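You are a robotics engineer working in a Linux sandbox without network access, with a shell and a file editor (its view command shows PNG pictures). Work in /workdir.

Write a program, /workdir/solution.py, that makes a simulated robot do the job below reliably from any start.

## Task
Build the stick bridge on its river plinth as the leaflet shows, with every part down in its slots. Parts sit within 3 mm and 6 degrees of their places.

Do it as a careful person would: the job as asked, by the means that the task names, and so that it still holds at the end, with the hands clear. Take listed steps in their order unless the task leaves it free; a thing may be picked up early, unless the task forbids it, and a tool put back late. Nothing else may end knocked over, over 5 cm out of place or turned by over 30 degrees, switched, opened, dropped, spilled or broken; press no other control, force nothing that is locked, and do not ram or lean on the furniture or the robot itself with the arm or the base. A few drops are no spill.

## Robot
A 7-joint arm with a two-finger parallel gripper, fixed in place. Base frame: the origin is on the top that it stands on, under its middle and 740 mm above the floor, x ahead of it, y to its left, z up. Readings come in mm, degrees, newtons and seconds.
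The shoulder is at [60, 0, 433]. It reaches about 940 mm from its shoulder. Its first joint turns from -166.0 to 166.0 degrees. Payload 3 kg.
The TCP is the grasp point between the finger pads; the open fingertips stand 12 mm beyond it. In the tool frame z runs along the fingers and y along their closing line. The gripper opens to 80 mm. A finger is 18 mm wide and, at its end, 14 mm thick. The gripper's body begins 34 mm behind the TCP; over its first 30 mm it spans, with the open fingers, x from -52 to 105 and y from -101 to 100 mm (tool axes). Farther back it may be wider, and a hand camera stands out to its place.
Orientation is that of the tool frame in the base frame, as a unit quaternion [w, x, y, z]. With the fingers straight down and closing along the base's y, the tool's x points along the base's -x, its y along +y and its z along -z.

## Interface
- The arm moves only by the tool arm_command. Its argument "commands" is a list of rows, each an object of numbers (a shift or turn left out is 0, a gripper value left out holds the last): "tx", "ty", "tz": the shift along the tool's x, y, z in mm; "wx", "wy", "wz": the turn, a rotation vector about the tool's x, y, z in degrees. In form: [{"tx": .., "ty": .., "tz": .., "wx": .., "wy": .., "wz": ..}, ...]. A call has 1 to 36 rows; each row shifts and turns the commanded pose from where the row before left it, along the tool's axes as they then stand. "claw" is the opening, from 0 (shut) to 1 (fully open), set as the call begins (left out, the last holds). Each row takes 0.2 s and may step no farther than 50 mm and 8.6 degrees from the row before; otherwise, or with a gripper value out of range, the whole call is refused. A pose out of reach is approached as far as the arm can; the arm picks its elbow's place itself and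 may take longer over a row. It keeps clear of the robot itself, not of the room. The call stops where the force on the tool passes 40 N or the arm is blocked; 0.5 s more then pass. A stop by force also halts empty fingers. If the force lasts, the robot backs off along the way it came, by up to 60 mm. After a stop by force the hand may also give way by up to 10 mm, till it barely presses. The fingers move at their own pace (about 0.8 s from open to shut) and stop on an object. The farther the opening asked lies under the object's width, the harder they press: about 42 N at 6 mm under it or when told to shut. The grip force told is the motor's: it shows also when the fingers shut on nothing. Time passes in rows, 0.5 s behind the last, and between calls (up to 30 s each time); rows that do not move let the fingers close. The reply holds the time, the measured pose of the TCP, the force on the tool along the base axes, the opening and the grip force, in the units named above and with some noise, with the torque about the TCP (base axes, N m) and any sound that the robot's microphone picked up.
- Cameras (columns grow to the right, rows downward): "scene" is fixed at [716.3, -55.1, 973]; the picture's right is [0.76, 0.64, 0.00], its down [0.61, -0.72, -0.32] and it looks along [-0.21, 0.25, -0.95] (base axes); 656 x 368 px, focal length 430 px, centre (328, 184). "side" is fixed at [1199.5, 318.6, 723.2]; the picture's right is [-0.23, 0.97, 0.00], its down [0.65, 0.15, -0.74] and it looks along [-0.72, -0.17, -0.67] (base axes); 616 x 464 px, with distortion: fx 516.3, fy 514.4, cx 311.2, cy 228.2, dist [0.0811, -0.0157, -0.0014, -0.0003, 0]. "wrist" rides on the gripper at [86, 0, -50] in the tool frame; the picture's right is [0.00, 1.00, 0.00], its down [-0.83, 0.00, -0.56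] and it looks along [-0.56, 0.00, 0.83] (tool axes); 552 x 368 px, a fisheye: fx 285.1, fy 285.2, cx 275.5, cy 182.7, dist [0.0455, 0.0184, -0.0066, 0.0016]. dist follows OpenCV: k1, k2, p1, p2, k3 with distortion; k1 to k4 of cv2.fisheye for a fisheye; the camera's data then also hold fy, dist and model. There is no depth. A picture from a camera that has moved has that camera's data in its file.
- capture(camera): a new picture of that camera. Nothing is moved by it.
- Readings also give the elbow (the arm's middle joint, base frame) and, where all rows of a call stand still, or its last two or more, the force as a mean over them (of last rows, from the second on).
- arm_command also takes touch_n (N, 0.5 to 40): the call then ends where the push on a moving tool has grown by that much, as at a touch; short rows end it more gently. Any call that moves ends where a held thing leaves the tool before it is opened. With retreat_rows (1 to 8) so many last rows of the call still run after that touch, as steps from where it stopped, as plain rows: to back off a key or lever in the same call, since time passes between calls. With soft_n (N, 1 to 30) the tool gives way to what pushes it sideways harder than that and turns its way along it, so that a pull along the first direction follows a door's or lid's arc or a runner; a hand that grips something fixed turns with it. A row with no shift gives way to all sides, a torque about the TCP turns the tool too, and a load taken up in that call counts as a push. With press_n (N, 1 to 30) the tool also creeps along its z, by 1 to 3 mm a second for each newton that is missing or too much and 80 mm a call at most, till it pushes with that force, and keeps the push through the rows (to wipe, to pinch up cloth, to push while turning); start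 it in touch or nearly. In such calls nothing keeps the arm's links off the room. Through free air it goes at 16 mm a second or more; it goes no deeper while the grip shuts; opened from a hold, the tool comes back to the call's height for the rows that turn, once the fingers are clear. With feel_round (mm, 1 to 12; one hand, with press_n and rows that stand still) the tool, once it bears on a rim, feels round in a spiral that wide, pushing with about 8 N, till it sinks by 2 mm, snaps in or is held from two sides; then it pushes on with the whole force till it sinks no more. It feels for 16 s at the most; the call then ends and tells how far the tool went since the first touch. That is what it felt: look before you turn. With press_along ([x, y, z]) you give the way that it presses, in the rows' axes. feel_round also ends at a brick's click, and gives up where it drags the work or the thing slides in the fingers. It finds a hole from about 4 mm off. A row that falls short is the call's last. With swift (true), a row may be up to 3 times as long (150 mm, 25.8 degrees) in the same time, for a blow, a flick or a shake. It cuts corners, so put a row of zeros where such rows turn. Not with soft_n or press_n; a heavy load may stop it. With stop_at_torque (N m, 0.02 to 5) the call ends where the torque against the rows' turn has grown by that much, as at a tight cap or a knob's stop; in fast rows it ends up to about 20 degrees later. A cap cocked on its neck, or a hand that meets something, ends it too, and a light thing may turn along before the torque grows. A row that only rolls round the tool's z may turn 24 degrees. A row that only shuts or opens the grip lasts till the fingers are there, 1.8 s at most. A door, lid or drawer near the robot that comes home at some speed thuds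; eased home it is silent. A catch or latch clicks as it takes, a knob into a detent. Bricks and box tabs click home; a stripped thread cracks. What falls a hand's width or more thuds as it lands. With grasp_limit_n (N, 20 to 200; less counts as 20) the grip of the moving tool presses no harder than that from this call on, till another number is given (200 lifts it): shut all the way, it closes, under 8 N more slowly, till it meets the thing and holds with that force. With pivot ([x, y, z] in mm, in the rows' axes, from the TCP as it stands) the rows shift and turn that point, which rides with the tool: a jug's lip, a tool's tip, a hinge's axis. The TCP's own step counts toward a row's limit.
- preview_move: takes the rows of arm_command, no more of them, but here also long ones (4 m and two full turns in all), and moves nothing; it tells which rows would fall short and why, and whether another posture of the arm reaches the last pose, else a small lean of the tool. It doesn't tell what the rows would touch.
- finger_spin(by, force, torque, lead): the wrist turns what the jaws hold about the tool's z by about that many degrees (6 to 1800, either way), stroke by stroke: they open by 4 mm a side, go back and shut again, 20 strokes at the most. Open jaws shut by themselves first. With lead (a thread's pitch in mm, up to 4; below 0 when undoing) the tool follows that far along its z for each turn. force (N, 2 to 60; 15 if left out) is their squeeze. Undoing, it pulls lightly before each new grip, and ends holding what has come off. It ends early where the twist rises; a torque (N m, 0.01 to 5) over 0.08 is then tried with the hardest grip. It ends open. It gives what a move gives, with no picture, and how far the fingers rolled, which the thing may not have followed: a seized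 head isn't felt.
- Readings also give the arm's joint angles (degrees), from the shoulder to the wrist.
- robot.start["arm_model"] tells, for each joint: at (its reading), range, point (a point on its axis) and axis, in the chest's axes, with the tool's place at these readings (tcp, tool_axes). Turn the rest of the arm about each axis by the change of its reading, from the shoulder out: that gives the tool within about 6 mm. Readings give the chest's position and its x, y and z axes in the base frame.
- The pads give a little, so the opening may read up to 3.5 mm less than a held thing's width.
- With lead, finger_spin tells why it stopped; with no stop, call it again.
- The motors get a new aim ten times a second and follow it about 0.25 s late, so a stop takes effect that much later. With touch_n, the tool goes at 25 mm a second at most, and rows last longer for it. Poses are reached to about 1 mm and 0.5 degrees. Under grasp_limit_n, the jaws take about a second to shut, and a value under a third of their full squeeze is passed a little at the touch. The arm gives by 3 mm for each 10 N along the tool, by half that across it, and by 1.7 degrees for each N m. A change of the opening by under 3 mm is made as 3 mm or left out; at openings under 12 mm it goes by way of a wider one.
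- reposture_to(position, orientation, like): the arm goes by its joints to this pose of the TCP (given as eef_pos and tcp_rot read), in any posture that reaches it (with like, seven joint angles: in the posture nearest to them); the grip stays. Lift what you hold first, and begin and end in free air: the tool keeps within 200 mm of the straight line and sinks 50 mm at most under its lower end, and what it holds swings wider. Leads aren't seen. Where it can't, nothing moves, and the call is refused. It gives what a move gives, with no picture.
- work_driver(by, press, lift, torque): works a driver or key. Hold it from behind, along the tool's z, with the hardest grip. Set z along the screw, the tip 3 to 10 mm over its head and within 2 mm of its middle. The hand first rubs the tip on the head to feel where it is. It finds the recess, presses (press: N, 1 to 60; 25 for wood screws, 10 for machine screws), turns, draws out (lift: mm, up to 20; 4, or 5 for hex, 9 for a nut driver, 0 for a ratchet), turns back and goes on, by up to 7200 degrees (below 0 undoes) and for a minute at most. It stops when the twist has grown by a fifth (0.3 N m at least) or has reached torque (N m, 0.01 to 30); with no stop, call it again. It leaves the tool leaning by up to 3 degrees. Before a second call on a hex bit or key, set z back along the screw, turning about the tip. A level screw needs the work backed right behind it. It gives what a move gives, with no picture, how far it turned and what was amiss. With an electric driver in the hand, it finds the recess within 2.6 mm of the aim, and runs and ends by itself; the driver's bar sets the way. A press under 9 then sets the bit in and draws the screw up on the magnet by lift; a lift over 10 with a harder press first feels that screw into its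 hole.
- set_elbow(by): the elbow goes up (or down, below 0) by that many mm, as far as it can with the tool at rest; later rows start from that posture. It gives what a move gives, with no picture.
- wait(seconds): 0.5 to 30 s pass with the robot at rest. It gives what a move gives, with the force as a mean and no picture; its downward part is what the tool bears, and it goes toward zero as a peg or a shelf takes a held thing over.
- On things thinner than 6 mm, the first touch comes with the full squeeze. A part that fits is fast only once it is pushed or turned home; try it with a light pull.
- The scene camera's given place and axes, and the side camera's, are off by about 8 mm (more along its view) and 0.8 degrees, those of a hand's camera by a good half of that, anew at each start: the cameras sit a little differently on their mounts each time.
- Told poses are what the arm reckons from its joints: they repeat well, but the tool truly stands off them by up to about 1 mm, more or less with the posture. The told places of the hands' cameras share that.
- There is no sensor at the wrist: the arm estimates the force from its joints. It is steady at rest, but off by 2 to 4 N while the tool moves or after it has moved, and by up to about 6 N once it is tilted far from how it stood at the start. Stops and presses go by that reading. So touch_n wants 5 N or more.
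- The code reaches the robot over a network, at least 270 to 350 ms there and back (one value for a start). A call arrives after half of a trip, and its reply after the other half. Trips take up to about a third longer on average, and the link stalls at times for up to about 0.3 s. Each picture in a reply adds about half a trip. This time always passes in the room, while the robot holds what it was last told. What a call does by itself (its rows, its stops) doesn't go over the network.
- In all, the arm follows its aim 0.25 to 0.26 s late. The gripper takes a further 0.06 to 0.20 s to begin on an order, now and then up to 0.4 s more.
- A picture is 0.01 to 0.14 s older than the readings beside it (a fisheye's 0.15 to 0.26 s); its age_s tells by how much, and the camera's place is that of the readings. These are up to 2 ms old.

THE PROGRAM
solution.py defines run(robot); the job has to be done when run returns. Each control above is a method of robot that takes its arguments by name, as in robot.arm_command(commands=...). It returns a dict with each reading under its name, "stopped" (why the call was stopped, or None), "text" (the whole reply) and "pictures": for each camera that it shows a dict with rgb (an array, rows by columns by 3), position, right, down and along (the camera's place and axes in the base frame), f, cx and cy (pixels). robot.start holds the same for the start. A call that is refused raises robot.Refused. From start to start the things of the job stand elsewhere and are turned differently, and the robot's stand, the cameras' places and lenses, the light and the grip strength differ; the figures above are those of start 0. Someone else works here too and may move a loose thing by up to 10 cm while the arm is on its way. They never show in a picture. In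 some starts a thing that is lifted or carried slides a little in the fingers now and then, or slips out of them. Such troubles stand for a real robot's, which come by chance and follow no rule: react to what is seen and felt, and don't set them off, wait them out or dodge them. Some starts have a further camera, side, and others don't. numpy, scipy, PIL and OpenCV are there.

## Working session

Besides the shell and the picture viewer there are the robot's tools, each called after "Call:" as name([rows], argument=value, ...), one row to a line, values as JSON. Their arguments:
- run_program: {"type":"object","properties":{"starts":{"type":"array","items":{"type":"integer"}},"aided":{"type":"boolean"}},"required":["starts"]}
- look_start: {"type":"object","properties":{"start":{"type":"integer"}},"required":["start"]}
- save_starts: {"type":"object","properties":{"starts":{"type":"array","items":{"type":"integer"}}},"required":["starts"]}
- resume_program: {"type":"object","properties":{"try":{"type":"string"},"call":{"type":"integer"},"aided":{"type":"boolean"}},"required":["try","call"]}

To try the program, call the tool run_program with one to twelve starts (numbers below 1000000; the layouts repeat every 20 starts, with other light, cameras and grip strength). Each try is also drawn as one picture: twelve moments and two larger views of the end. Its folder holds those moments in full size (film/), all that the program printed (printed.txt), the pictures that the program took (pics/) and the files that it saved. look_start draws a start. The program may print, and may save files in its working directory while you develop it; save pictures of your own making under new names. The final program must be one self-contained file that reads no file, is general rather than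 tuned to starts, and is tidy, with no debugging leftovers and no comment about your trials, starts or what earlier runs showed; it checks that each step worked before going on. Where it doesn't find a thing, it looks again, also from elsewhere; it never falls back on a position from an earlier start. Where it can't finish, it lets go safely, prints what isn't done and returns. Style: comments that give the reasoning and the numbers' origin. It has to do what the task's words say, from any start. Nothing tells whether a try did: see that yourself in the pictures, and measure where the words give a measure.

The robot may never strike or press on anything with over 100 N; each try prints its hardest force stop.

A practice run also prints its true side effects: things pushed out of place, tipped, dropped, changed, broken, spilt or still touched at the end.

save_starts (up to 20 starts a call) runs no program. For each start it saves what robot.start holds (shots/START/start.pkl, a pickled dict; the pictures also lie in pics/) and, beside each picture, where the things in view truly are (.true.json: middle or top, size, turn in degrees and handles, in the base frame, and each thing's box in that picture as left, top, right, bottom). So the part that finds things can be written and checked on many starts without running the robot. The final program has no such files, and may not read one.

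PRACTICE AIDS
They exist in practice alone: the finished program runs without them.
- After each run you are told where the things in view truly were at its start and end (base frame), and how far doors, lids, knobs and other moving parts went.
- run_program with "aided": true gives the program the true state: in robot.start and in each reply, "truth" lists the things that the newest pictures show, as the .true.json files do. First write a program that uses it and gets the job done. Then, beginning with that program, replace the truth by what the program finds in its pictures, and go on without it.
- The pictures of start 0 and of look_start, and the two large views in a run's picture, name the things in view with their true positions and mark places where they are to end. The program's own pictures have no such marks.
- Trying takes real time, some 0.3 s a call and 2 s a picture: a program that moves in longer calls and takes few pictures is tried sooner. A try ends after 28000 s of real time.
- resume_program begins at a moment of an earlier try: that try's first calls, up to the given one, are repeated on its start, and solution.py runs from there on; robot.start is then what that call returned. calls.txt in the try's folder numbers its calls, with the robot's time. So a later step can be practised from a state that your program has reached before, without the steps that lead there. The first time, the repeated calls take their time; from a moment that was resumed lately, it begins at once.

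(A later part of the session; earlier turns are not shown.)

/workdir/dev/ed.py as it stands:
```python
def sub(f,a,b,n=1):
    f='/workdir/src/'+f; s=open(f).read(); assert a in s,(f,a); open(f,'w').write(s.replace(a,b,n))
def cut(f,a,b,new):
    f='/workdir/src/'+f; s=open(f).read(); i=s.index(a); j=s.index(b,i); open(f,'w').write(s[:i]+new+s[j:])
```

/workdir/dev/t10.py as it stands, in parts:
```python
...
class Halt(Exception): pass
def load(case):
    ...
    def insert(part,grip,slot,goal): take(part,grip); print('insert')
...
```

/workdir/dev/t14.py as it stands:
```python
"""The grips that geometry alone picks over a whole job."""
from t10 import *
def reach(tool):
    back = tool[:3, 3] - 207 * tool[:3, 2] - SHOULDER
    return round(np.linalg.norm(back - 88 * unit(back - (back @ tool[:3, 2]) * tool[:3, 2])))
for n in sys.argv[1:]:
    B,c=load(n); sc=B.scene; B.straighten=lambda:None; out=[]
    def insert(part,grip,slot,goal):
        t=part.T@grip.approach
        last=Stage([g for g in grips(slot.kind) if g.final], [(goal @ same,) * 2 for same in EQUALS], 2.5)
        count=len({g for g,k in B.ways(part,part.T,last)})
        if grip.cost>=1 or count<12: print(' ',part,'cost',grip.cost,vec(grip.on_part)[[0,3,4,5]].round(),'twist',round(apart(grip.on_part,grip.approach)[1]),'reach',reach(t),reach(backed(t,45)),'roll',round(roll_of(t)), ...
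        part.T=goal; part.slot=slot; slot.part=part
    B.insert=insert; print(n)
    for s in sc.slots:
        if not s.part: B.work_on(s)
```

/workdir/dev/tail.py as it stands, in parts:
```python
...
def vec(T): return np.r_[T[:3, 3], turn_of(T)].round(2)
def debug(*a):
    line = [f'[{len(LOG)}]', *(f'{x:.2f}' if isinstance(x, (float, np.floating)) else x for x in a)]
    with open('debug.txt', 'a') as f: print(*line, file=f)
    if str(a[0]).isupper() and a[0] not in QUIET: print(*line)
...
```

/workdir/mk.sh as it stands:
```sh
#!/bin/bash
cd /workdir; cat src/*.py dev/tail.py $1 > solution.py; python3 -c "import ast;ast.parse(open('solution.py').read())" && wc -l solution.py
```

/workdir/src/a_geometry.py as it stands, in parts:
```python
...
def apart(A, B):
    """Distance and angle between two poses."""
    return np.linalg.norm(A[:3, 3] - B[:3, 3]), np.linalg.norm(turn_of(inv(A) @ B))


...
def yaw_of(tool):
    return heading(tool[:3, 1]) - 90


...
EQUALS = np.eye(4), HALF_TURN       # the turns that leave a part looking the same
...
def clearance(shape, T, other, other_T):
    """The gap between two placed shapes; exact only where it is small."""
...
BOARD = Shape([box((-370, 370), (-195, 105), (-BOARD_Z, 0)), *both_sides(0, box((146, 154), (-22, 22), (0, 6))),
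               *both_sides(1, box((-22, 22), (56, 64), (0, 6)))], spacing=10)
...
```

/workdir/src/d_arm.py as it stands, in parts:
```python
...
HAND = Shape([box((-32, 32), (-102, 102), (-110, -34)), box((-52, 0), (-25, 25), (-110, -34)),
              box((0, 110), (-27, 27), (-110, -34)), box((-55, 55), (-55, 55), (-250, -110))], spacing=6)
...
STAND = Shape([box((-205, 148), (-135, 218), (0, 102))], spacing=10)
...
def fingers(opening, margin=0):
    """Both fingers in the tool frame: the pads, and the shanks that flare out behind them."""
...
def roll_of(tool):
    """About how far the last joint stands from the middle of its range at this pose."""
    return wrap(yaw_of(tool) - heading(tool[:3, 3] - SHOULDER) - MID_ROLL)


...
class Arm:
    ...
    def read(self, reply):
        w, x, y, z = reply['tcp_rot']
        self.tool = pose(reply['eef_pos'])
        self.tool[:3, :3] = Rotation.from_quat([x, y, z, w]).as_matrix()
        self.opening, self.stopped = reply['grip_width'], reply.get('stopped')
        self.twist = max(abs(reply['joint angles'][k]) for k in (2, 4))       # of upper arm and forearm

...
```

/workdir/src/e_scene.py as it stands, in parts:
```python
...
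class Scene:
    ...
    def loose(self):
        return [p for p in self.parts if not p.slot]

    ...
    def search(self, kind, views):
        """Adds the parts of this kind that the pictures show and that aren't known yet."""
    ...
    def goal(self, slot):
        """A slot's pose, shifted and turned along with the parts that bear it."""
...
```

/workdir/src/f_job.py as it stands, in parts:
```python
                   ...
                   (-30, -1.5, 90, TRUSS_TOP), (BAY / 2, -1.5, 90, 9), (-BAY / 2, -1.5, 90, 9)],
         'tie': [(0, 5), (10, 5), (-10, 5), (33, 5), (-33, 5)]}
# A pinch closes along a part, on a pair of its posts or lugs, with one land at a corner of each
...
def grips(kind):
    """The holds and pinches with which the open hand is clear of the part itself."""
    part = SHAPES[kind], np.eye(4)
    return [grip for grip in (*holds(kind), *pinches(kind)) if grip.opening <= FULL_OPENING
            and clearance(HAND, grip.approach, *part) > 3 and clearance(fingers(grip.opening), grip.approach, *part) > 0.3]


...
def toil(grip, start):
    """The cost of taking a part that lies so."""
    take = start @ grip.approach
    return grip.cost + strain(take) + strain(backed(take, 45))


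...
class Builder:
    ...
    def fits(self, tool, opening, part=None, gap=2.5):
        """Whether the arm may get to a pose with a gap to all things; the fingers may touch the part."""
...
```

```bash
cd /workdir/dev && cat > /tmp/q.py <<'EOF'
import sys; sys.path.insert(0,'/workdir/dev')
from t10 import *
B,c=load('s_029_start235'); sc=B.scene
slot=next(s for s in sc.slots if not s.part); goal=sc.goal(slot)
print([str(p) for p in sc.loose()])
part=min(sc.loose(),key=lambda p:p.T[0,3])
rows=[]
for g in grips('tie'):
    t=part.T@g.approach
    h=clearance(HAND,t,STAND,np.eye(4))
    if h>-6: rows.append((vec(g.on_part)[0].round(), round(yaw_of(t)), round(np.degrees(np.arccos(-g.on_part[2,2]))),g.final,g.cant,round(apart(g.on_part,g.approach)[1]),'hand',round(h,1),'board',round(clearance(HAND,t,BOARD,sc.plinth),1),'fing',round(clearance(fingers(g.opening),t,BOARD,sc.plinth),1),'roll',round(roll_of(t)),'toil',round(min(toil(g,part.T),999)),B.fits(t,g.opening,part),[B.fits(goal@s@g.on_part,24,part) for s in EQUALS]))
for r in rows: print(*r)
EOF
python3 /tmp/q.py 2>&1
```

```text
['tie at (187, 208, 19)']
0.0 -120 20 False 0 30 hand -4.8 board 11.5 fing 2.6 roll 136 toil 80 False [True, True]
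0.0 -135 20 False 0 45 hand -5.1 board 11.4 fing 2.6 roll 121 toil 110 False [True, True]
0.0 -120 30 False 0 30 hand 0.2 board -8.7 fing 1.8 roll 136 toil 90 False [True, True]
0.0 -135 30 False 0 45 hand 1.4 board -8.8 fing 1.8 roll 121 toil 120 False [True, True]
0.0 -105 40 False 0 15 hand -0.9 board -8.2 fing 1.0 roll 151 toil 70 False [True, True]
0.0 -120 40 False 0 30 hand 7.2 board -8.2 fing 0.9 roll 136 toil 100 False [True, True]
0.0 -106 40 False 24 24 hand -0.4 board -8.9 fing -9.5 roll 151 toil 136 False [True, True]
0.0 60 30 True 0 30 hand -3.8 board 20.2 fing 1.8 roll -44 toil 90 False [True, True]
0.0 45 30 True 0 45 hand -4.1 board 20.2 fing 1.8 roll -59 toil 120 False [True, True]
0.0 75 40 True 0 15 hand -0.9 board 8.7 fing 1.0 roll -29 toil 70 False [True, True]
0.0 60 40 True 0 30 hand 1.9 board 8.7 fing 0.9 roll -44 toil 100 False [True, True]
0.0 74 40 False -24 24 hand -0.4 board -8.9 fing -9.5 roll -29 toil 136 False [True, True]
10.0 -135 20 False 0 45 hand -5.1 board 11.4 fing 2.6 roll 122 toil 116 False [True, True]
10.0 -150 20 False 0 60 hand -5.9 board 11.3 fing 2.6 roll 107 toil 146 False [True, True]
10.0 -120 30 False 0 30 hand -5.4 board -8.7 fing 1.8 roll 137 toil 96 False [True, True]
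10.0 -135 30 False 0 45 hand 1.4 board -8.8 fing 1.8 roll 122 toil 126 False [True, True]
10.0 -150 30 False 0 60 hand 2.1 board -8.9 fing 1.7 roll 107 toil 156 False [True, True]
10.0 -120 40 False 0 30 hand 0.2 board -8.2 fing 0.9 roll 137 toil 106 False [True, True]
-10.0 75 30 True 0 15 hand -0.3 board 19.5 fing 1.9 roll -30 toil 66 False [True, True]
-10.0 60 30 True 0 30 hand -3.8 board 20.3 fing 1.8 roll -45 toil 96 False [True, True]
-10.0 45 30 True 0 45 hand -4.0 board 20.2 fing 1.8 roll -60 toil 126 False [True, True]
-10.0 84 30 False -12 12 hand -5.8 board 10.0 fing -4.4 roll -21 toil 84 False [True, True]
-10.0 77 30 False -24 24 hand -0.8 board -9.3 fing -9.4 roll -27 toil 132 False [True, True]
-10.0 90 40 True 0 0 hand -2.7 board 7.8 fing 1.0 roll -15 toil 46 False [True, True]
-10.0 75 40 True 0 15 hand 4.8 board 8.7 fing 1.0 roll -30 toil 76 True [True, True]
-10.0 60 40 True 0 30 hand 1.9 board 8.7 fing 0.9 roll -45 toil 106 False [True, True]
-10.0 82 40 False -12 12 hand 2.7 board 3.2 fing -4.5 roll -22 toil 94 False [True, True]
-10.0 74 40 False -24 24 hand 7.3 board -8.9 fing -9.5 roll -30 toil 142 False [True, True]
-10.0 -120 10 True 0 30 hand -5.5 board 20.0 fing 3.4 roll 135 toil 82 False [True, True]
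-10.0 -120 20 False 0 30 hand -1.4 board 11.5 fing 2.7 roll 135 toil 92 False [True, True]
-10.0 -135 20 False 0 45 hand -5.1 board 11.4 fing 2.6 roll 120 toil 122 False [True, True]
-10.0 -105 30 False 0 15 hand -0.3 board -8.6 fing 1.9 roll 150 toil 72 False [True, True]
-10.0 -120 30 False 0 30 hand 3.3 board -8.7 fing 1.8 roll 135 toil 102 False [True, True]
-10.0 -135 30 False 0 45 hand 1.5 board -8.8 fing 1.8 roll 120 toil 132 False [True, True]
-10.0 -96 30 False 12 12 hand -5.8 board -9.2 fing -4.4 roll 159 toil 999 False [True, True]
-10.0 -103 30 False 24 24 hand -0.8 board -9.4 fing -9.4 roll 153 toil 138 False [True, True]
-10.0 -90 40 False 0 0 hand -2.7 board -8.2 fing 1.0 roll 165 toil 999 False [True, True]
-10.0 -105 40 False 0 15 hand 6.4 board -8.3 fing 1.0 roll 150 toil 82 False [True, True]
-10.0 -120 40 False 0 30 hand 8.3 board -8.2 fing 0.9 roll 135 toil 112 False [True, True]
-10.0 -98 40 False 12 12 hand 2.7 board -9.0 fing -4.5 roll 158 toil 100 False [True, True]
-10.0 -106 40 False 24 24 hand 7.3 board -8.9 fing -9.5 roll 150 toil 148 False [True, True]
10.0 60 30 True 0 30 hand -5.4 board 20.2 fing 1.8 roll -43 toil 102 False [True, True]
10.0 45 30 True 0 45 hand -4.1 board 20.2 fing 1.8 roll -58 toil 132 False [True, True]
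10.0 30 30 True 0 60 hand -4.7 board 20.0 fing 1.7 roll -73 toil 162 False [True, True]
10.0 60 40 True 0 30 hand 0.2 board 8.6 fing 0.9 roll -43 toil 112 False [True, True]
33.0 -135 40 False 0 45 hand -3.3 board -8.1 fing 0.9 roll 126 toil 148 False [False, False]
-33.0 90 10 True 0 0 hand -2.6 board 20.0 fing 3.6 roll -17 toil 28 False [False, False]
-33.0 88 10 False -12 12 hand -1.1 board 20.0 fing -3.5 roll -19 toil 76 False [False, False]
-33.0 85 10 False -24 24 hand 0.8 board -1.7 fing -9.5 roll -21 toil 124 False [False, False]
-33.0 90 20 True 0 0 hand 4.5 board 20.0 fing 2.8 roll -17 toil 38 True [False, False]
-33.0 75 20 True 0 15 hand -4.5 board 20.0 fing 2.7 roll -32 toil 68 False [False, False]
-33.0 -266 20 False 12 12 hand -3.2 board 21.1 fing -2.9 roll -13 toil 86 False [False, False]
-33.0 86 20 False -12 12 hand 6.7 board 16.2 fing -4.0 roll -21 toil 86 False [False, False]
-33.0 81 20 False -24 24 hand 9.6 board -6.3 fing -9.5 roll -26 toil 134 False [False, False]
-33.0 90 30 True 0 0 hand 10.8 board 18.0 fing 1.9 roll -17 toil 48 True [False, False]
-33.0 75 30 True 0 15 hand 0.8 board 18.7 fing 1.9 roll -32 toil 78 False [False, False]
-33.0 60 30 True 0 30 hand -3.1 board 20.3 fing 1.9 roll -47 toil 108 False [False, False]
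-33.0 45 30 True 0 45 hand -0.9 board 20.3 fing 1.9 roll -62 toil 138 False [False, False]
-33.0 -264 30 False 12 12 hand 0.6 board 11.8 fing -3.3 roll -11 toil 96 False [False, False]
-33.0 84 30 False -12 12 hand 13.0 board 10.0 fing -4.3 roll -23 toil 96 False [False, False]
-33.0 77 30 False -24 24 hand 18.1 board -9.4 fing -9.4 roll -29 toil 144 False [False, False]
-33.0 90 40 True 0 0 hand 11.9 board 7.0 fing 1.1 roll -17 toil 58 True [False, False]
-33.0 75 40 True 0 15 hand 4.7 board 8.8 fing 1.1 roll -32 toil 88 True [False, False]
-33.0 -255 40 True 0 15 hand -5.8 board 8.9 fing 1.1 roll -2 toil 88 False [False, False]
-33.0 60 40 True 0 30 hand 8.5 board 8.7 fing 1.0 roll -47 toil 118 True [False, False]
-33.0 -262 40 False 12 12 hand 2.5 board 3.8 fing -3.5 roll -10 toil 106 False [False, False]
-33.0 82 40 False -12 12 hand 17.2 board 3.2 fing -4.4 roll -25 toil 106 False [False, False]
-33.0 74 40 False -24 24 hand 20.0 board -9.0 fing -9.4 roll -33 toil 154 False [False, False]
-33.0 -105 0 True 0 15 hand 0.2 board 20.0 fing 4.4 roll 148 toil 54 False [False, False]
-33.0 -90 10 True 0 0 hand -2.6 board 20.0 fing 3.6 roll 163 toil 999 False [False, False]
-33.0 -105 10 True 0 15 hand 3.0 board 20.0 fing 3.6 roll 148 toil 64 True [False, False]
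-33.0 -120 10 True 0 30 hand -3.7 board 20.0 fing 3.6 roll 133 toil 94 False [False, False]
-33.0 -135 10 True 0 45 hand -0.2 board 20.0 fing 3.5 roll 118 toil 124 False [False, False]
-33.0 -92 10 False 12 12 hand -1.1 board 19.5 fing -3.5 roll 161 toil 999 False [False, False]
-33.0 -95 10 False 24 24 hand 0.8 board -1.7 fing -9.5 roll 159 toil 999 False [False, False]
-33.0 -90 20 False 0 0 hand 4.5 board 10.5 fing 2.8 roll 163 toil 999 False [False, False]
-33.0 -105 20 False 0 15 hand 5.1 board 9.3 fing 2.7 roll 148 toil 74 True [False, False]
-33.0 -120 20 False 0 30 hand 1.7 board 9.2 fing 2.3 roll 133 toil 104 False [False, False]
-33.0 -135 20 False 0 45 hand 6.0 board 11.5 fing 2.7 roll 118 toil 134 True [False, False]
-33.0 -94 20 False 12 12 hand 6.7 board 4.4 fing -4.0 roll 159 toil 999 False [False, False]
-33.0 -86 20 False -12 12 hand -3.2 board 5.2 fing -2.9 roll 167 toil 999 False [False, False]
-33.0 -99 20 False 24 24 hand 9.6 board -6.3 fing -9.5 roll 154 toil 140 False [False, False]
-33.0 -90 30 False 0 0 hand 10.8 board -6.8 fing 1.9 roll 163 toil 999 False [False, False]
-33.0 -105 30 False 0 15 hand 6.7 board -8.6 fing 1.9 roll 148 toil 84 False [False, False]
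-33.0 -120 30 False 0 30 hand 9.6 board -8.6 fing 1.9 roll 133 toil 114 False [False, False]
-33.0 -135 30 False 0 45 hand 12.4 board -8.7 fing 1.9 roll 118 toil 144 False [False, False]
-33.0 -96 30 False 12 12 hand 13.0 board -8.4 fing -4.3 roll 157 toil 102 False [False, False]
-33.0 -84 30 False -12 12 hand 0.9 board -7.7 fing -3.3 roll 169 toil 999 False [False, False]
-33.0 -103 30 False 24 24 hand 18.1 board -9.4 fing -9.4 roll 151 toil 150 False [False, False]
-33.0 -90 40 False 0 0 hand 13.9 board -10.3 fing 1.1 roll 163 toil 999 False [False, np.False_]
-33.0 -105 40 False 0 15 hand 12.0 board -9.6 fing 1.1 roll 148 toil 94 False [False, np.False_]
-33.0 -75 40 False 0 15 hand -5.8 board -19.2 fing 1.1 roll 178 toil 999 False [False, np.False_]
-33.0 -120 40 False 0 30 hand 16.5 board -8.3 fing 1.0 roll 133 toil 124 False [False, np.False_]
-33.0 -98 40 False 12 12 hand 18.4 board -10.3 fing -4.4 roll 155 toil 112 False [False, np.False_]
-33.0 -82 40 False -12 12 hand 5.3 board -14.1 fing -3.5 roll 170 toil 999 False [False, np.False_]
-33.0 -106 40 False 24 24 hand 20.0 board -10.3 fing -9.4 roll 147 toil 160 False [False, np.False_]
33.0 45 40 True 0 45 hand -3.3 board 8.5 fing 0.9 roll -54 toil 154 False [False, False]
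```

```bash
cd /workdir/dev && cat > /tmp/e.py <<'EOF'
import sys; sys.path.insert(0,'/workdir/dev')
from ed import *
sub('f_job.py',"'tie': [(0, 5), (10, 5), (-10, 5), (33, 5), (-33, 5)]}","'tie': [(0, 5), (10, 5), (-10, 5), (17, 5), (-17, 5), (33, 5), (-33, 5)]}")
EOF
python3 /tmp/e.py; cd /workdir; ./mk.sh; cd dev; python3 t14.py s_029_start{222,227,235}
```

```text
1677 solution.py
s_029_start222
  pier at (488, 77, 19) cost 18 [ 33.   0. 180.   0.] twist 0 reach 410 394 roll -12 options 4
  truss at (312, 27, 28) cost 10 [-28.   0. 170.   0.] twist 0 reach 248 228 roll 89 options 16
  tie at (674, 475, 18) cost 40 [   0.   -0. -170.   -0.] twist 15 reach 704 693 roll 67 options 184
  tie at (766, 384, 18) cost 60 [   0.   -0. -150.   -0.] twist 15 reach 707 694 roll 77 options 56
  tie at (756, 464, 18) cost 126 [  10.   -0. -150.   -0.] twist 45 reach 715 701 roll 101 options 4
s_029_start227
  pier at (466, 454, 18) cost 18 [ -33. -180.    0.    0.] twist 0 reach 579 567 roll -48 options 6
  deck at (235, 205, 25) cost 6 [ 15.   0. 180.   0.] twist 0 reach 265 234 roll -136 options 19
  tie at (281, 55, 18) cost 20 [   0.   -0. -160.   -0.] twist 0 reach 258 230 roll -104 options 148
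  tie at (189, 147, 18) cost 100 [   0.   -0. -140.   -0.] twist 30 reach 282 254 roll -109 options 4
  tie at (199, 66, 18) cost 76 [  10.   -0. -140.   -0.] twist 15 reach 267 238 roll -97 options 11
s_029_start235
  tie at (187, 208, 19) cost 58 [-17. 169.  -0.  62.] twist 0 reach 361 340 roll -16 options 3
```

Call:
run_program(starts=[267,263,275,262])

```text
start 267: the program ran to its end; ended at 500 s after 267 calls; force stops 0; side effects: none; picture: runs/035_start267/film.png
truly, at the start (base frame, mm): bridge pier middle [466.0, 453.0, 39.0], turned -45.0 degrees; bridge pier middle [381.0, 368.0, 39.0], turned -45.0 degrees; bridge pier middle [296.0, 283.0, 39.0], turned -45.0 degrees; road deck middle [236.0, 205.0, 31.0], turned -45.0 degrees; road deck middle [338.0, 103.0, 31.0], turned -45.0 degrees; side truss middle [597.0, 457.0, 57.0], turned -45.0 degrees; side truss middle [643.0, 503.0, 57.0], turned -45.0 degrees; cross tie middle [189.0, 148.0, 26.0], turned -135.0 degrees; cross tie middle [281.0, 56.0, 26.0], turned -135.0 degrees; cross tie middle [199.0, 66.0, 26.0], turned -135.0 degrees; river plinth middle [473.0, 276.0, 25.0], turned -135.0 degrees; stick bridge leaflet middle [734.0, 180.0, 133.0], turned -139.0 degrees; red craft board middle [441.0, 308.0, 18.0], turned -135.0 degrees
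truly, at the end (base frame, mm): bridge pier middle [554.0, 358.0, 43.0], turned 45.0 degrees; bridge pier middle [474.0, 277.0, 43.0], turned 45.0 degrees; bridge pier middle [393.0, 196.0, 43.0], turned 45.0 degrees; road deck middle [433.0, 237.0, 57.0], turned 45.0 degrees; road deck middle [514.0, 317.0, 57.0], turned -135.0 degrees; side truss middle [497.0, 254.0, 83.0], turned -135.0 degrees; side truss middle [451.0, 301.0, 83.0], turned -135.0 degrees; cross tie middle [514.0, 317.0, 114.0], turned -135.0 degrees; cross tie middle [474.0, 278.0, 114.0], turned -135.0 degrees; cross tie middle [434.0, 237.0, 114.0], turned -136.0 degrees; river plinth middle [474.0, 276.0, 25.0], turned -135.0 degrees; red craft board middle [441.0, 308.0, 18.0], turned -135.0 degrees; stick bridge leaflet middle [734.0, 180.0, 133.0], turned -139.0 degrees
calls 267 pictures 62 previews 16 t [500.2] cpu 38

start 263: the program ran to its end; ended at 512 s after 274 calls; force stops 0; side effects: none; picture: runs/035_start263/film.png
truly, at the start (base frame, mm): bridge pier middle [466.0, 453.0, 39.0], turned -45.0 degrees; bridge pier middle [381.0, 368.0, 39.0], turned -45.0 degrees; bridge pier middle [296.0, 284.0, 39.0], turned -45.0 degrees; road deck middle [236.0, 205.0, 31.0], turned -45.0 degrees; road deck middle [338.0, 103.0, 31.0], turned -45.0 degrees; side truss middle [597.0, 457.0, 57.0], turned -45.0 degrees; side truss middle [643.0, 503.0, 57.0], turned -45.0 degrees; cross tie middle [189.0, 148.0, 26.0], turned -135.0 degrees; cross tie middle [281.0, 56.0, 26.0], turned -135.0 degrees; cross tie middle [199.0, 66.0, 26.0], turned -135.0 degrees; stick bridge leaflet middle [727.0, 155.0, 133.0], turned -139.0 degrees; river plinth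 middle [473.0, 276.0, 25.0], turned -135.0 degrees; red craft board middle [441.0, 308.0, 18.0], turned -135.0 degrees
truly, at the end (base frame, mm): bridge pier middle [555.0, 357.0, 43.0], turned 45.0 degrees; bridge pier middle [474.0, 276.0, 43.0], turned 45.0 degrees; bridge pier middle [393.0, 196.0, 43.0], turned 45.0 degrees; road deck middle [433.0, 236.0, 57.0], turned 45.0 degrees; road deck middle [515.0, 316.0, 57.0], turned -135.0 degrees; side truss middle [497.0, 253.0, 83.0], turned -135.0 degrees; side truss middle [451.0, 300.0, 83.0], turned -135.0 degrees; cross tie middle [515.0, 317.0, 114.0], turned -136.0 degrees; cross tie middle [474.0, 276.0, 114.0], turned -135.0 degrees; cross tie middle [433.0, 236.0, 114.0], turned -135.0 degrees; river plinth middle [474.0, 276.0, 25.0], turned -135.0 degrees; red craft board middle [441.0, 308.0, 18.0], turned -135.0 degrees; stick bridge leaflet middle [727.0, 155.0, 133.0], turned -139.0 degrees
calls 274 pictures 62 previews 16 t [512.1] cpu 38

start 275: the program ran to its end; ended at 510 s after 279 calls; force stops 0; side effects: none; picture: runs/035_start275/film.png
truly, at the start (base frame, mm): bridge pier middle [650.0, 291.0, 39.0], turned -90.0 degrees; bridge pier middle [530.0, 291.0, 39.0], turned -90.0 degrees; bridge pier middle [410.0, 291.0, 39.0], turned -90.0 degrees; road deck middle [312.0, 278.0, 31.0], turned -90.0 degrees; road deck middle [312.0, 134.0, 31.0], turned -90.0 degrees; side truss middle [745.0, 201.0, 57.0], turned -90.0 degrees; side truss middle [810.0, 201.0, 57.0], turned -90.0 degrees; cross tie middle [238.0, 271.0, 26.0], turned 180.0 degrees; cross tie middle [238.0, 141.0, 26.0], turned -180.0 degrees; cross tie middle [188.0, 206.0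, 26.0], turned 180.0 degrees; red craft board middle [530.0, 206.0, 18.0], turned -180.0 degrees; river plinth middle [530.0, 161.0, 25.0], turned -180.0 degrees
truly, at the end (base frame, mm): bridge pier middle [645.0, 162.0, 43.0], turned 0.0 degrees; bridge pier middle [531.0, 161.0, 43.0], turned 0.0 degrees; bridge pier middle [416.0, 161.0, 43.0], turned 0.0 degrees; road deck middle [474.0, 161.0, 57.0], turned -180.0 degrees; road deck middle [588.0, 162.0, 57.0], turned 180.0 degrees; side truss middle [531.0, 128.0, 83.0], turned -180.0 degrees; side truss middle [530.0, 194.0, 83.0], turned -180.0 degrees; cross tie middle [531.0, 162.0, 114.0], turned -179.0 degrees; cross tie middle [588.0, 162.0, 114.0], turned -179.0 degrees; cross tie middle [474.0, 161.0, 114.0], turned -179.0 degrees; river plinth middle [530.0, 161.0, 25.0], turned -180.0 degrees; red craft board middle [530.0, 206.0, 18.0], turned -180.0 degrees; stick bridge leaflet middle [576.0, -114.0, 133.0], turned 168.0 degrees
calls 279 pictures 65 previews 20 t [509.9] cpu 41

start 262: the program ran to its end; ended at 523 s after 271 calls; force stops 0; side effects: none; picture: runs/035_start262/film.png
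truly, at the start (base frame, mm): bridge pier middle [489.0, 77.0, 39.0], turned 135.0 degrees; bridge pier middle [573.0, 162.0, 39.0], turned 135.0 degrees; bridge pier middle [658.0, 247.0, 39.0], turned 135.0 degrees; road deck middle [718.0, 325.0, 31.0], turned 135.0 degrees; road deck middle [617.0, 427.0, 31.0], turned 135.0 degrees; side truss middle [358.0, 74.0, 57.0], turned 135.0 degrees; side truss middle [312.0, 28.0, 57.0], turned 135.0 degrees; cross tie middle [766.0, 383.0, 26.0], turned 45.0 degrees; cross tie middle [674.0, 475.0, 26.0], turned 45.0 degrees; cross tie middle [755.0, 464.0, 26.0], turned 45.0 degrees; stick bridge leaflet middle [324.0, 446.0, 133.0], turned 46.0 degrees; river plinth middle [481.0, 254.0, 25.0], turned 45.0 degrees; red craft board middle [513.0, 222.0, 18.0], turned 45.0 degrees
truly, at the end (base frame, mm): bridge pier middle [401.0, 174.0, 43.0], turned -135.0 degrees; bridge pier middle [482.0, 254.0, 43.0], turned -135.0 degrees; bridge pier middle [563.0, 335.0, 43.0], turned -135.0 degrees; road deck middle [523.0, 295.0, 57.0], turned 45.0 degrees; road deck middle [442.0, 214.0, 57.0], turned 45.0 degrees; side truss middle [459.0, 278.0, 83.0], turned 45.0 degrees; side truss middle [505.0, 230.0, 83.0], turned 45.0 degrees; cross tie middle [441.0, 214.0, 114.0], turned 44.0 degrees; cross tie middle [481.0, 254.0, 114.0], turned 44.0 degrees; cross tie middle [522.0, 294.0, 114.0], turned 44.0 degrees; river plinth middle [481.0, 254.0, 25.0], turned 45.0 degrees; red craft board middle [513.0, 222.0, 18.0], turned 45.0 degrees; stick bridge leaflet middle [324.0, 446.0, 133.0], turned 46.0 degrees
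calls 271 pictures 61 previews 16 t [522.5] cpu 39
```

```bash
cd /workdir && for r in runs/035_*; do echo $r; grep -E "SLIDE|  !|TAKE tie" $r/debug.txt | cut -c1-130; done; cat src/c_search.py; sed -n 243,280p src/b_vision.py
```

```text
runs/035_start262
[62]      ! arm_command stopped in row 9: the force on the tool changed by as much a  [-0.7, -1.4, -0.5]
[110]      ! arm_command stopped in row 13: the force on the tool changed by as much   [-0.4, -0.1, 0.4]
[186] TAKE tie at (674, 476, 20) [  10.      0.     17.55   -0.   -170.     -0.  ] [ 0. -0.  0.]
[209] TAKE tie at (767, 385, 19) [   0.      0.     17.39   -0.   -150.     -0.  ] [  7.5   -0.   -12.99]
[224]      ! arm_command stopped in row 9: the force on the tool changed by as much a  [-0.3, -0.7, 1.5]
[225]      ! arm_command stopped in row 3: the force on the tool changed by as much a  [1.0, -0.9, 2.4]
[234] TAKE tie at (756, 466, 19) [  10.      0.     17.39   -0.   -150.     -0.  ] [ 22.5   -0.   -38.97]
[250]      ! arm_command stopped in row 10: the force on the tool changed by as much   [0.1, -0.5, 1.4]
runs/035_start263
[157]      ! arm_command stopped in row 12: the force on the tool changed by as much   [0.0, 0.5, 0.0]
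[182]      ! arm_command stopped in row 10: the force on the tool changed by as much   [-0.9, 1.0, -0.7]
[183]      ! arm_command stopped in row 5: the force on the tool changed by as much a  [-0.9, 0.6, -0.6]
[193] TAKE tie at (281, 55, 19) [   0.      0.     17.69   -0.   -160.     -0.  ] [0. 0. 0.]
[216] TAKE tie at (188, 147, 19) [  10.      0.     16.64   -0.   -140.     -0.  ] [ 19.28  -0.   -22.98]
[227] SLIDE tie [ 3.3  -0.03  2.09  0.15  0.89 -0.18] 0.99
[241] TAKE tie at (199, 65, 19) [  10.      0.     16.64   -0.   -140.     -0.  ] [  9.64  -0.   -11.49]
runs/035_start267
[58]      ! arm_command stopped in row 7: the force on the tool changed by as much a  [-2.6, 0.5, 0.1]
[59]      ! arm_command stopped in row 4: the force on the tool changed by as much a  [-1.2, 0.6, 0.1]
[81]      ! arm_command stopped in row 7: the force on the tool changed by as much a  [-1.5, 0.2, 0.4]
[102] SLIDE deck [-0.34  0.19  4.98 -0.01 -0.4  -0.05] 0.69
[145] SLIDE truss [-0.12  0.14  2.38  0.06  5.45  0.22] 0.75
[185] TAKE tie at (281, 57, 19) [   0.      0.     17.69   -0.   -160.     -0.  ] [0. 0. 0.]
[209] TAKE tie at (189, 148, 18) [   0.      0.     16.64   -0.   -140.     -0.  ] [ 19.28  -0.   -22.98]
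[234] TAKE tie at (200, 67, 18) [  10.      0.     16.64   -0.   -140.     -0.  ] [  9.64  -0.   -11.49]
runs/035_start275
[83]      ! arm_command stopped in row 9: the force on the tool changed by as much a  [3.4, -3.0, -0.1]
[171] SLIDE truss [-2.13 -0.19  2.55 -0.15  3.21  0.22] 0.74
[179]      ! arm_command stopped in row 11: the force on the tool changed by as much   [2.6, -0.2, 1.6]
[189] TAKE tie at (238, 273, 19) [   0.    0.   17. -180.    0.    0.] [0. 0. 0.]
[210] TAKE tie at (237, 143, 19) [  0.     0.    17.69 177.27  -0.    31.26] [-15.39   0.    42.29]
[242] TAKE tie at (187, 208, 19) [-17.     0.    16.64 169.14  -0.    61.56] [-9.64 -0.   11.49]
[252] SLIDE tie [-3.47 -0.16  1.31 -0.26 -2.84  0.28] 0.99


# ----------------------------------------------------------------------------------------- search

class Plan:
    """A level grid over the table, on which pictures are laid out as if seen from straight above."""

    def __init__(self, frame, half_x, half_y, cell):
        self.frame, self.cell = frame, cell
        self.x, self.y = np.meshgrid(np.arange(-half_x, half_x + 1, cell),
                                     np.arange(-half_y, half_y + 1, cell))

    def points(self, z):
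        flat = np.stack([self.x, self.y, np.zeros(self.x.shape)], -1)
        return moved(self.frame, flat) * (1, 1, 0) + (0, 0, z)

    def layer(self, views, colour, z, known=()):
        """Where at height z all pictures that have a say show a colour: the things that high."""
        points = self.points(z)
        least = np.full(self.x.shape, 2, np.float32)
        for view in views:
            pixels = view.pixels(points)
            shown = sample(view.uncovered(known), pixels) > 0
            least[shown] = np.minimum(least, sample(view.colours[colour], pixels))[shown]
        return np.where(least > 1, 0, least)

    def stencil(self, outlines, yaw, grow=0):
        """Convex outlines, turned by yaw about the stencil's middle and grown by so many mm."""
        half = int((max(np.linalg.norm(o[:, :2], axis=1).max() for o in outlines) + 15) / self.cell)
        fine = np.zeros((8 * half + 4,) * 2, np.uint8)       # four times as fine, for soft borders
        for outline in outlines:
            corners = moved(pose(turn=(0, 0, yaw)), outline)[:, :2] * 4 / self.cell + 4 * half + 1.5
            cv2.fillConvexPoly(fine, cv2.convexHull(corners.round().astype(np.int32)), 1)
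        inside = cv2.distanceTransform(1 - fine, cv2.DIST_L2, 3) <= 4 * grow / self.cell
        return cv2.resize(inside.astype(np.float32), (2 * half + 1,) * 2, interpolation=cv2.INTER_AREA)

    def matches(self, layer, outlines, count, turns=180):
        """The level poses where the layer fills the outlines best and a rim round them least."""
        radius = max(np.linalg.norm(o[:, :2], axis=1).max() for o in outlines)
        yaws = np.arange(0, turns, min(8, np.degrees(2.5 * self.cell / radius)))
        best, best_yaw = np.full(layer.shape, -1.0), np.zeros(layer.shape)
        for yaw in yaws:
            inside = self.stencil(outlines, yaw)
            rim = self.stencil(outlines, yaw, 13) - self.stencil(outlines, yaw, 4)
            score = cv2.filter2D(layer, -1, inside / inside.sum() - 1.5 * rim / rim.sum(),
                                 borderType=cv2.BORDER_REPLICATE)
            best_yaw[score > best] = yaw
            best = np.maximum(best, score)
        found = []
        for _ in range(count):
            peak = np.unravel_index(best.argmax(), best.shape)
            T = pose((self.x[peak], self.y[peak], 0), (0, 0, best_yaw[peak]))
            found.append((best[peak], raised(self.frame, -self.frame[2, 3]) @ T))
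            along, across, _ = np.abs(moved(inv(T), np.dstack([self.x, self.y, 0 * self.x]))).transpose(2, 0, 1)
            best[(along < 0.7 * radius) & (across < 15)] = -1
        return found


def either_way(most, step):
    """0 first, then steps of this size up to most on both sides."""
    return sorted(np.arange(-(most // step), most // step + 1) * step, key=abs)


def locate(shape, T, views, others, reach, turn, spread):
    """Finds a shape that lies within reach mm and turn degrees of T: its pose and share of edges."""
    step, at = max(reach / 5, 1), pose(moved(T, shape.middle))
    turned = [at @ pose(turn=(0, 0, a)) @ inv(at) @ T
              for a in either_way(turn, np.degrees(step / shape.radius))]
    shifts = [pose((x, y, 0)) for x, y in itertools.product(either_way(reach, step), repeat=2)]
    poses = (np.array(shifts)[:, None] @ turned).reshape(-1, 4, 4)
    return best_fit(shape, poses, step, views, others, spread)


def pin_down(shape, T, views, others, spread):
    """As locate, for a stencil's match: that of a long part may be far off along its length."""
    T, _ = locate(shape, T, views, others, 5, 5, spread)
    slid = [T @ pose((x, 0, 0)) for x in either_way(0.4 * shape.radius, 1)]
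    return best_fit(shape, slid, 1, views, others, spread)


def jittered(shape, poses, step):
    """Poses of a shape, shifted and turned at random so that its corners move by about step mm."""
    size = shape.high - shape.middle
    levers = np.hypot(np.roll(size, 1), np.roll(size, 2))
    jitter = np.tile(np.eye(4), (len(poses), 1, 1))
    jitter[:, :3, :3] = Rotation.from_rotvec(RANDOM.normal(0, step / levers, (len(poses), 3))).as_matrix()
    jitter[:, :3, 3] = RANDOM.normal(0, step, (len(poses), 3))
    return poses @ pose(shape.middle) @ jitter @ pose(-shape.middle)


def overturns(shape):
    """No turn, and a half turn about a shape's length."""
    return [pose(shape.middle, (a, 0, 0)) @ pose(-shape.middle) for a in (0, 180)]


class Space:
    """A block of cells over the table, for finding a part that may lie in any way.

    A cell is 1 where all pictures show the part's colour, and -1 where one picture rules it out or
    where there is no room. Pixels that a known part of that colour covers have no say. Nor has the
    colour where it shows beside the board, for the floor and the leaflet may look like wood.
    """

    CELL = 2.5

    def __init__(self, middle, half, views, colour, alike, unlike, firm, board):
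        self.low = np.array([*(middle[:2] - half), 0])
        counts = (np.array([2 * half, 2 * half, 150]) / self.CELL).astype(int)
        self.cells = (self.low + self.CELL * np.moveaxis(np.indices(counts), 0, -1)).astype(np.float32)
        self.views, self.firm, self.solid = views, firm, [*alike, *unlike, *firm]
        says = []
        for view in views:
            say = (2 * view.colours[colour] - 1) * view.uncovered(alike)
            say = np.where(view.uncovered(unlike), say, say.clip(0))
            say, rays = sample(say, view.pixels(self.cells)), self.cells - view.camera[:3, 3]
            behind = moved(inv(board), self.cells - rays * self.cells[..., 2:] / rays[..., 2:].clip(None, -1))
            says.append(np.where(over_board(behind, 25), say, say.clip(None, 0)))
        against = np.min(says, 0).clip(-1, 0)
        self.value = against + (1 + against) * np.mean(np.clip(says, 0, 1), 0)
        for shape, T in self.solid:
            corners = moved(T, shape.corners)
            near = np.all((self.cells > corners.min(0)) & (self.cells < corners.max(0)), -1)
            inside = shape.distance(moved(inv(T), self.cells[near])) < -1
            self.value[near] = np.where(inside, -1, self.value[near])

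    def score(self, shape, poses):
        """High where a shape is filled and has nothing around it."""
        def values(points):
            at = points @ poses[:, :3, :3].transpose(0, 2, 1) + poses[:, None, :3, 3]
            at = np.moveaxis((at - self.low) / self.CELL, -1, 0)
            return map_coordinates(self.value, at, order=1, cval=-1)

        return values(shape.inner).mean(1) - values(shape.around).clip(0).mean(1)

    def breed(self, shape, rest):
        """A pose that scores well, bred from random ones that begin with the turn rest."""
        chance = self.value.clip(0.001).ravel().astype(float) ** 3
        cells = self.cells.reshape(-1, 3)[RANDOM.choice(chance.size, 4000, p=chance / chance.sum())]
        poses = np.array([pose(cell, (0, 0, RANDOM.uniform(0, 360))) @ rest @ pose(-RANDOM.choice(shape.inner))
                          for cell in cells])
        # A truss nearly covers itself when it is moved by some bays or half bays, or turned over.
        leaps = np.array([pose((x, 0, 0)) @ turn for x in either_way(shape.radius, 2) for turn in overturns(shape)])
        for step in np.geomspace(5, 0.4, 16):
            best = poses[np.argsort(-self.score(shape, poses))[:len(poses) // 15]]
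            poses = np.vstack([best, jittered(shape, np.resize(best, (1200, 4, 4)), step), best[0] @ leaps])
        return poses[0]

    def rests(self, shape, T):
        """Whether a shape neither cuts into what is firm nor floats."""
        def gap(things):
            return min(moved(T, shape.corners)[:, 2].min(), *(clearance(shape, T, *thing) for thing in things))

        return gap(self.firm) > -4 and gap(self.solid) < 5

    def polish(self, shape, T):
        near = jittered(shape, np.array([T] * 3000), 2)
        slid = [T @ pose((x, 0, 0)) for x in either_way(0.15 * shape.radius, 1)]
        T, share = best_fit(shape, [*slid, *near], 1.5, self.views, self.solid, (3, 3, 3, 4, 4, 4))
        return T, share * self.rests(shape, T)

    def find(self, shape):
        """The pose in which a shape shows best, and its share of edges.

        The colours bring it near. Which side is down they can hardly tell, but the edges can.
        """
        found = []
        for turn in ((0, 0, 0), (90, 0, 0), (-90, 0, 0), (180, 0, 0), (0, 90, 0)):
            found.append(self.polish(shape, self.breed(shape, pose(turn=turn))))
            debug('   hunt', turn, vec(found[-1][0]), found[-1][1])
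        T, _ = max(found, key=lambda fitted: fitted[1])
        found += [self.polish(shape, T @ turn) for turn in overturns(shape)]
        return max(found, key=lambda fitted: fitted[1])


def pose_name(T):
    return f'({T[0, 3]:.0f}, {T[1, 3]:.0f}, {T[2, 3]:.0f})'
    return fit(shape, T, views, others, spread, frame)
```

```bash
cd /workdir && cat > /tmp/s.py <<'EOF'
import glob,re,numpy as np
np.set_printoptions(suppress=True,precision=2,linewidth=200)
D={}
for f in sorted(glob.glob('runs/0[23]*/debug.txt')):
    if int(f[5:8])<22: continue
    L=open(f).read().split('\n')
    for i,l in enumerate(L):
        m=re.search(r'  placed (\w+) at .* plinth \[(.*)\] (\S+) (\S+)',l)
        if m and 'level' in L[i+1]:
            v=np.array(m[2].split(),float); w=np.array(re.search(r'level \[(.*)\]',L[i+1])[1].split(),float)
            D.setdefault(m[1],[]).append([np.linalg.norm(v[:3]),np.linalg.norm(v[3:]),float(m[3]),float(m[4]),np.linalg.norm(w[:3]),np.linalg.norm(w[3:])])
for k,v in D.items():
    v=np.array(v); print(k,len(v),'max',v.max(0),'p95',np.percentile(v,95,axis=0),'min share',v[:,3].min())
EOF
python3 /tmp/s.py; grep -h "UNSEATED\|AGAIN" runs/02[6-9]*/debug.txt runs/03*/debug.txt | cut -c1-150; awk 'length>110{print FILENAME":"FNR": "length}' src/*.py
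```

```text
pier 120 max [0.74 0.52 0.37 0.92 0.65 0.44] p95 [0.66 0.43 0.22 0.89 0.54 0.36] min share 0.73
deck 69 max [1.5  2.27 1.85 0.84 1.54 0.42] p95 [1.18 1.43 1.46 0.82 1.25 0.34] min share 0.59
truss 57 max [1.05 0.43 0.76 0.7  1.1  0.36] p95 [0.89 0.31 0.63 0.68 0.86 0.3 ] min share 0.54
tie 75 max [1.14 3.17 1.12 0.94 0.86 0.53] p95 [0.99 2.66 0.98 0.93 0.73 0.46] min share 0.81
[153] AGAIN truss at (459, 277, 63) 8.36 10.13
[177] AGAIN truss at (498, 255, 60) 3.52 9.91
[189] AGAIN truss at (500, 257, 60) 1.44 11.45
[148] UNSEATED truss at (0, 33, 34) of the plinth [-4.44  0.46  6.5   0.08  1.51 -0.11] 9.87 0.61
[258] UNSEATED tie at (-57, 0, 88) of the plinth [ 0.68  0.58  3.58  0.12 -0.08 -0.36] 3.66 0.87
src/a_geometry.py:262: 112
src/c_search.py:54: 112
src/c_search.py:139: 111
src/c_search.py:142: 116
src/c_search.py:151: 111
src/d_arm.py:129: 113
src/e_scene.py:243: 120
src/f_job.py:82: 123
src/f_job.py:132: 118
src/f_job.py:196: 114
src/f_job.py:267: 121
src/f_job.py:291: 113
src/f_job.py:295: 113
src/f_job.py:296: 111
src/f_job.py:411: 112
src/f_job.py:464: 112
```

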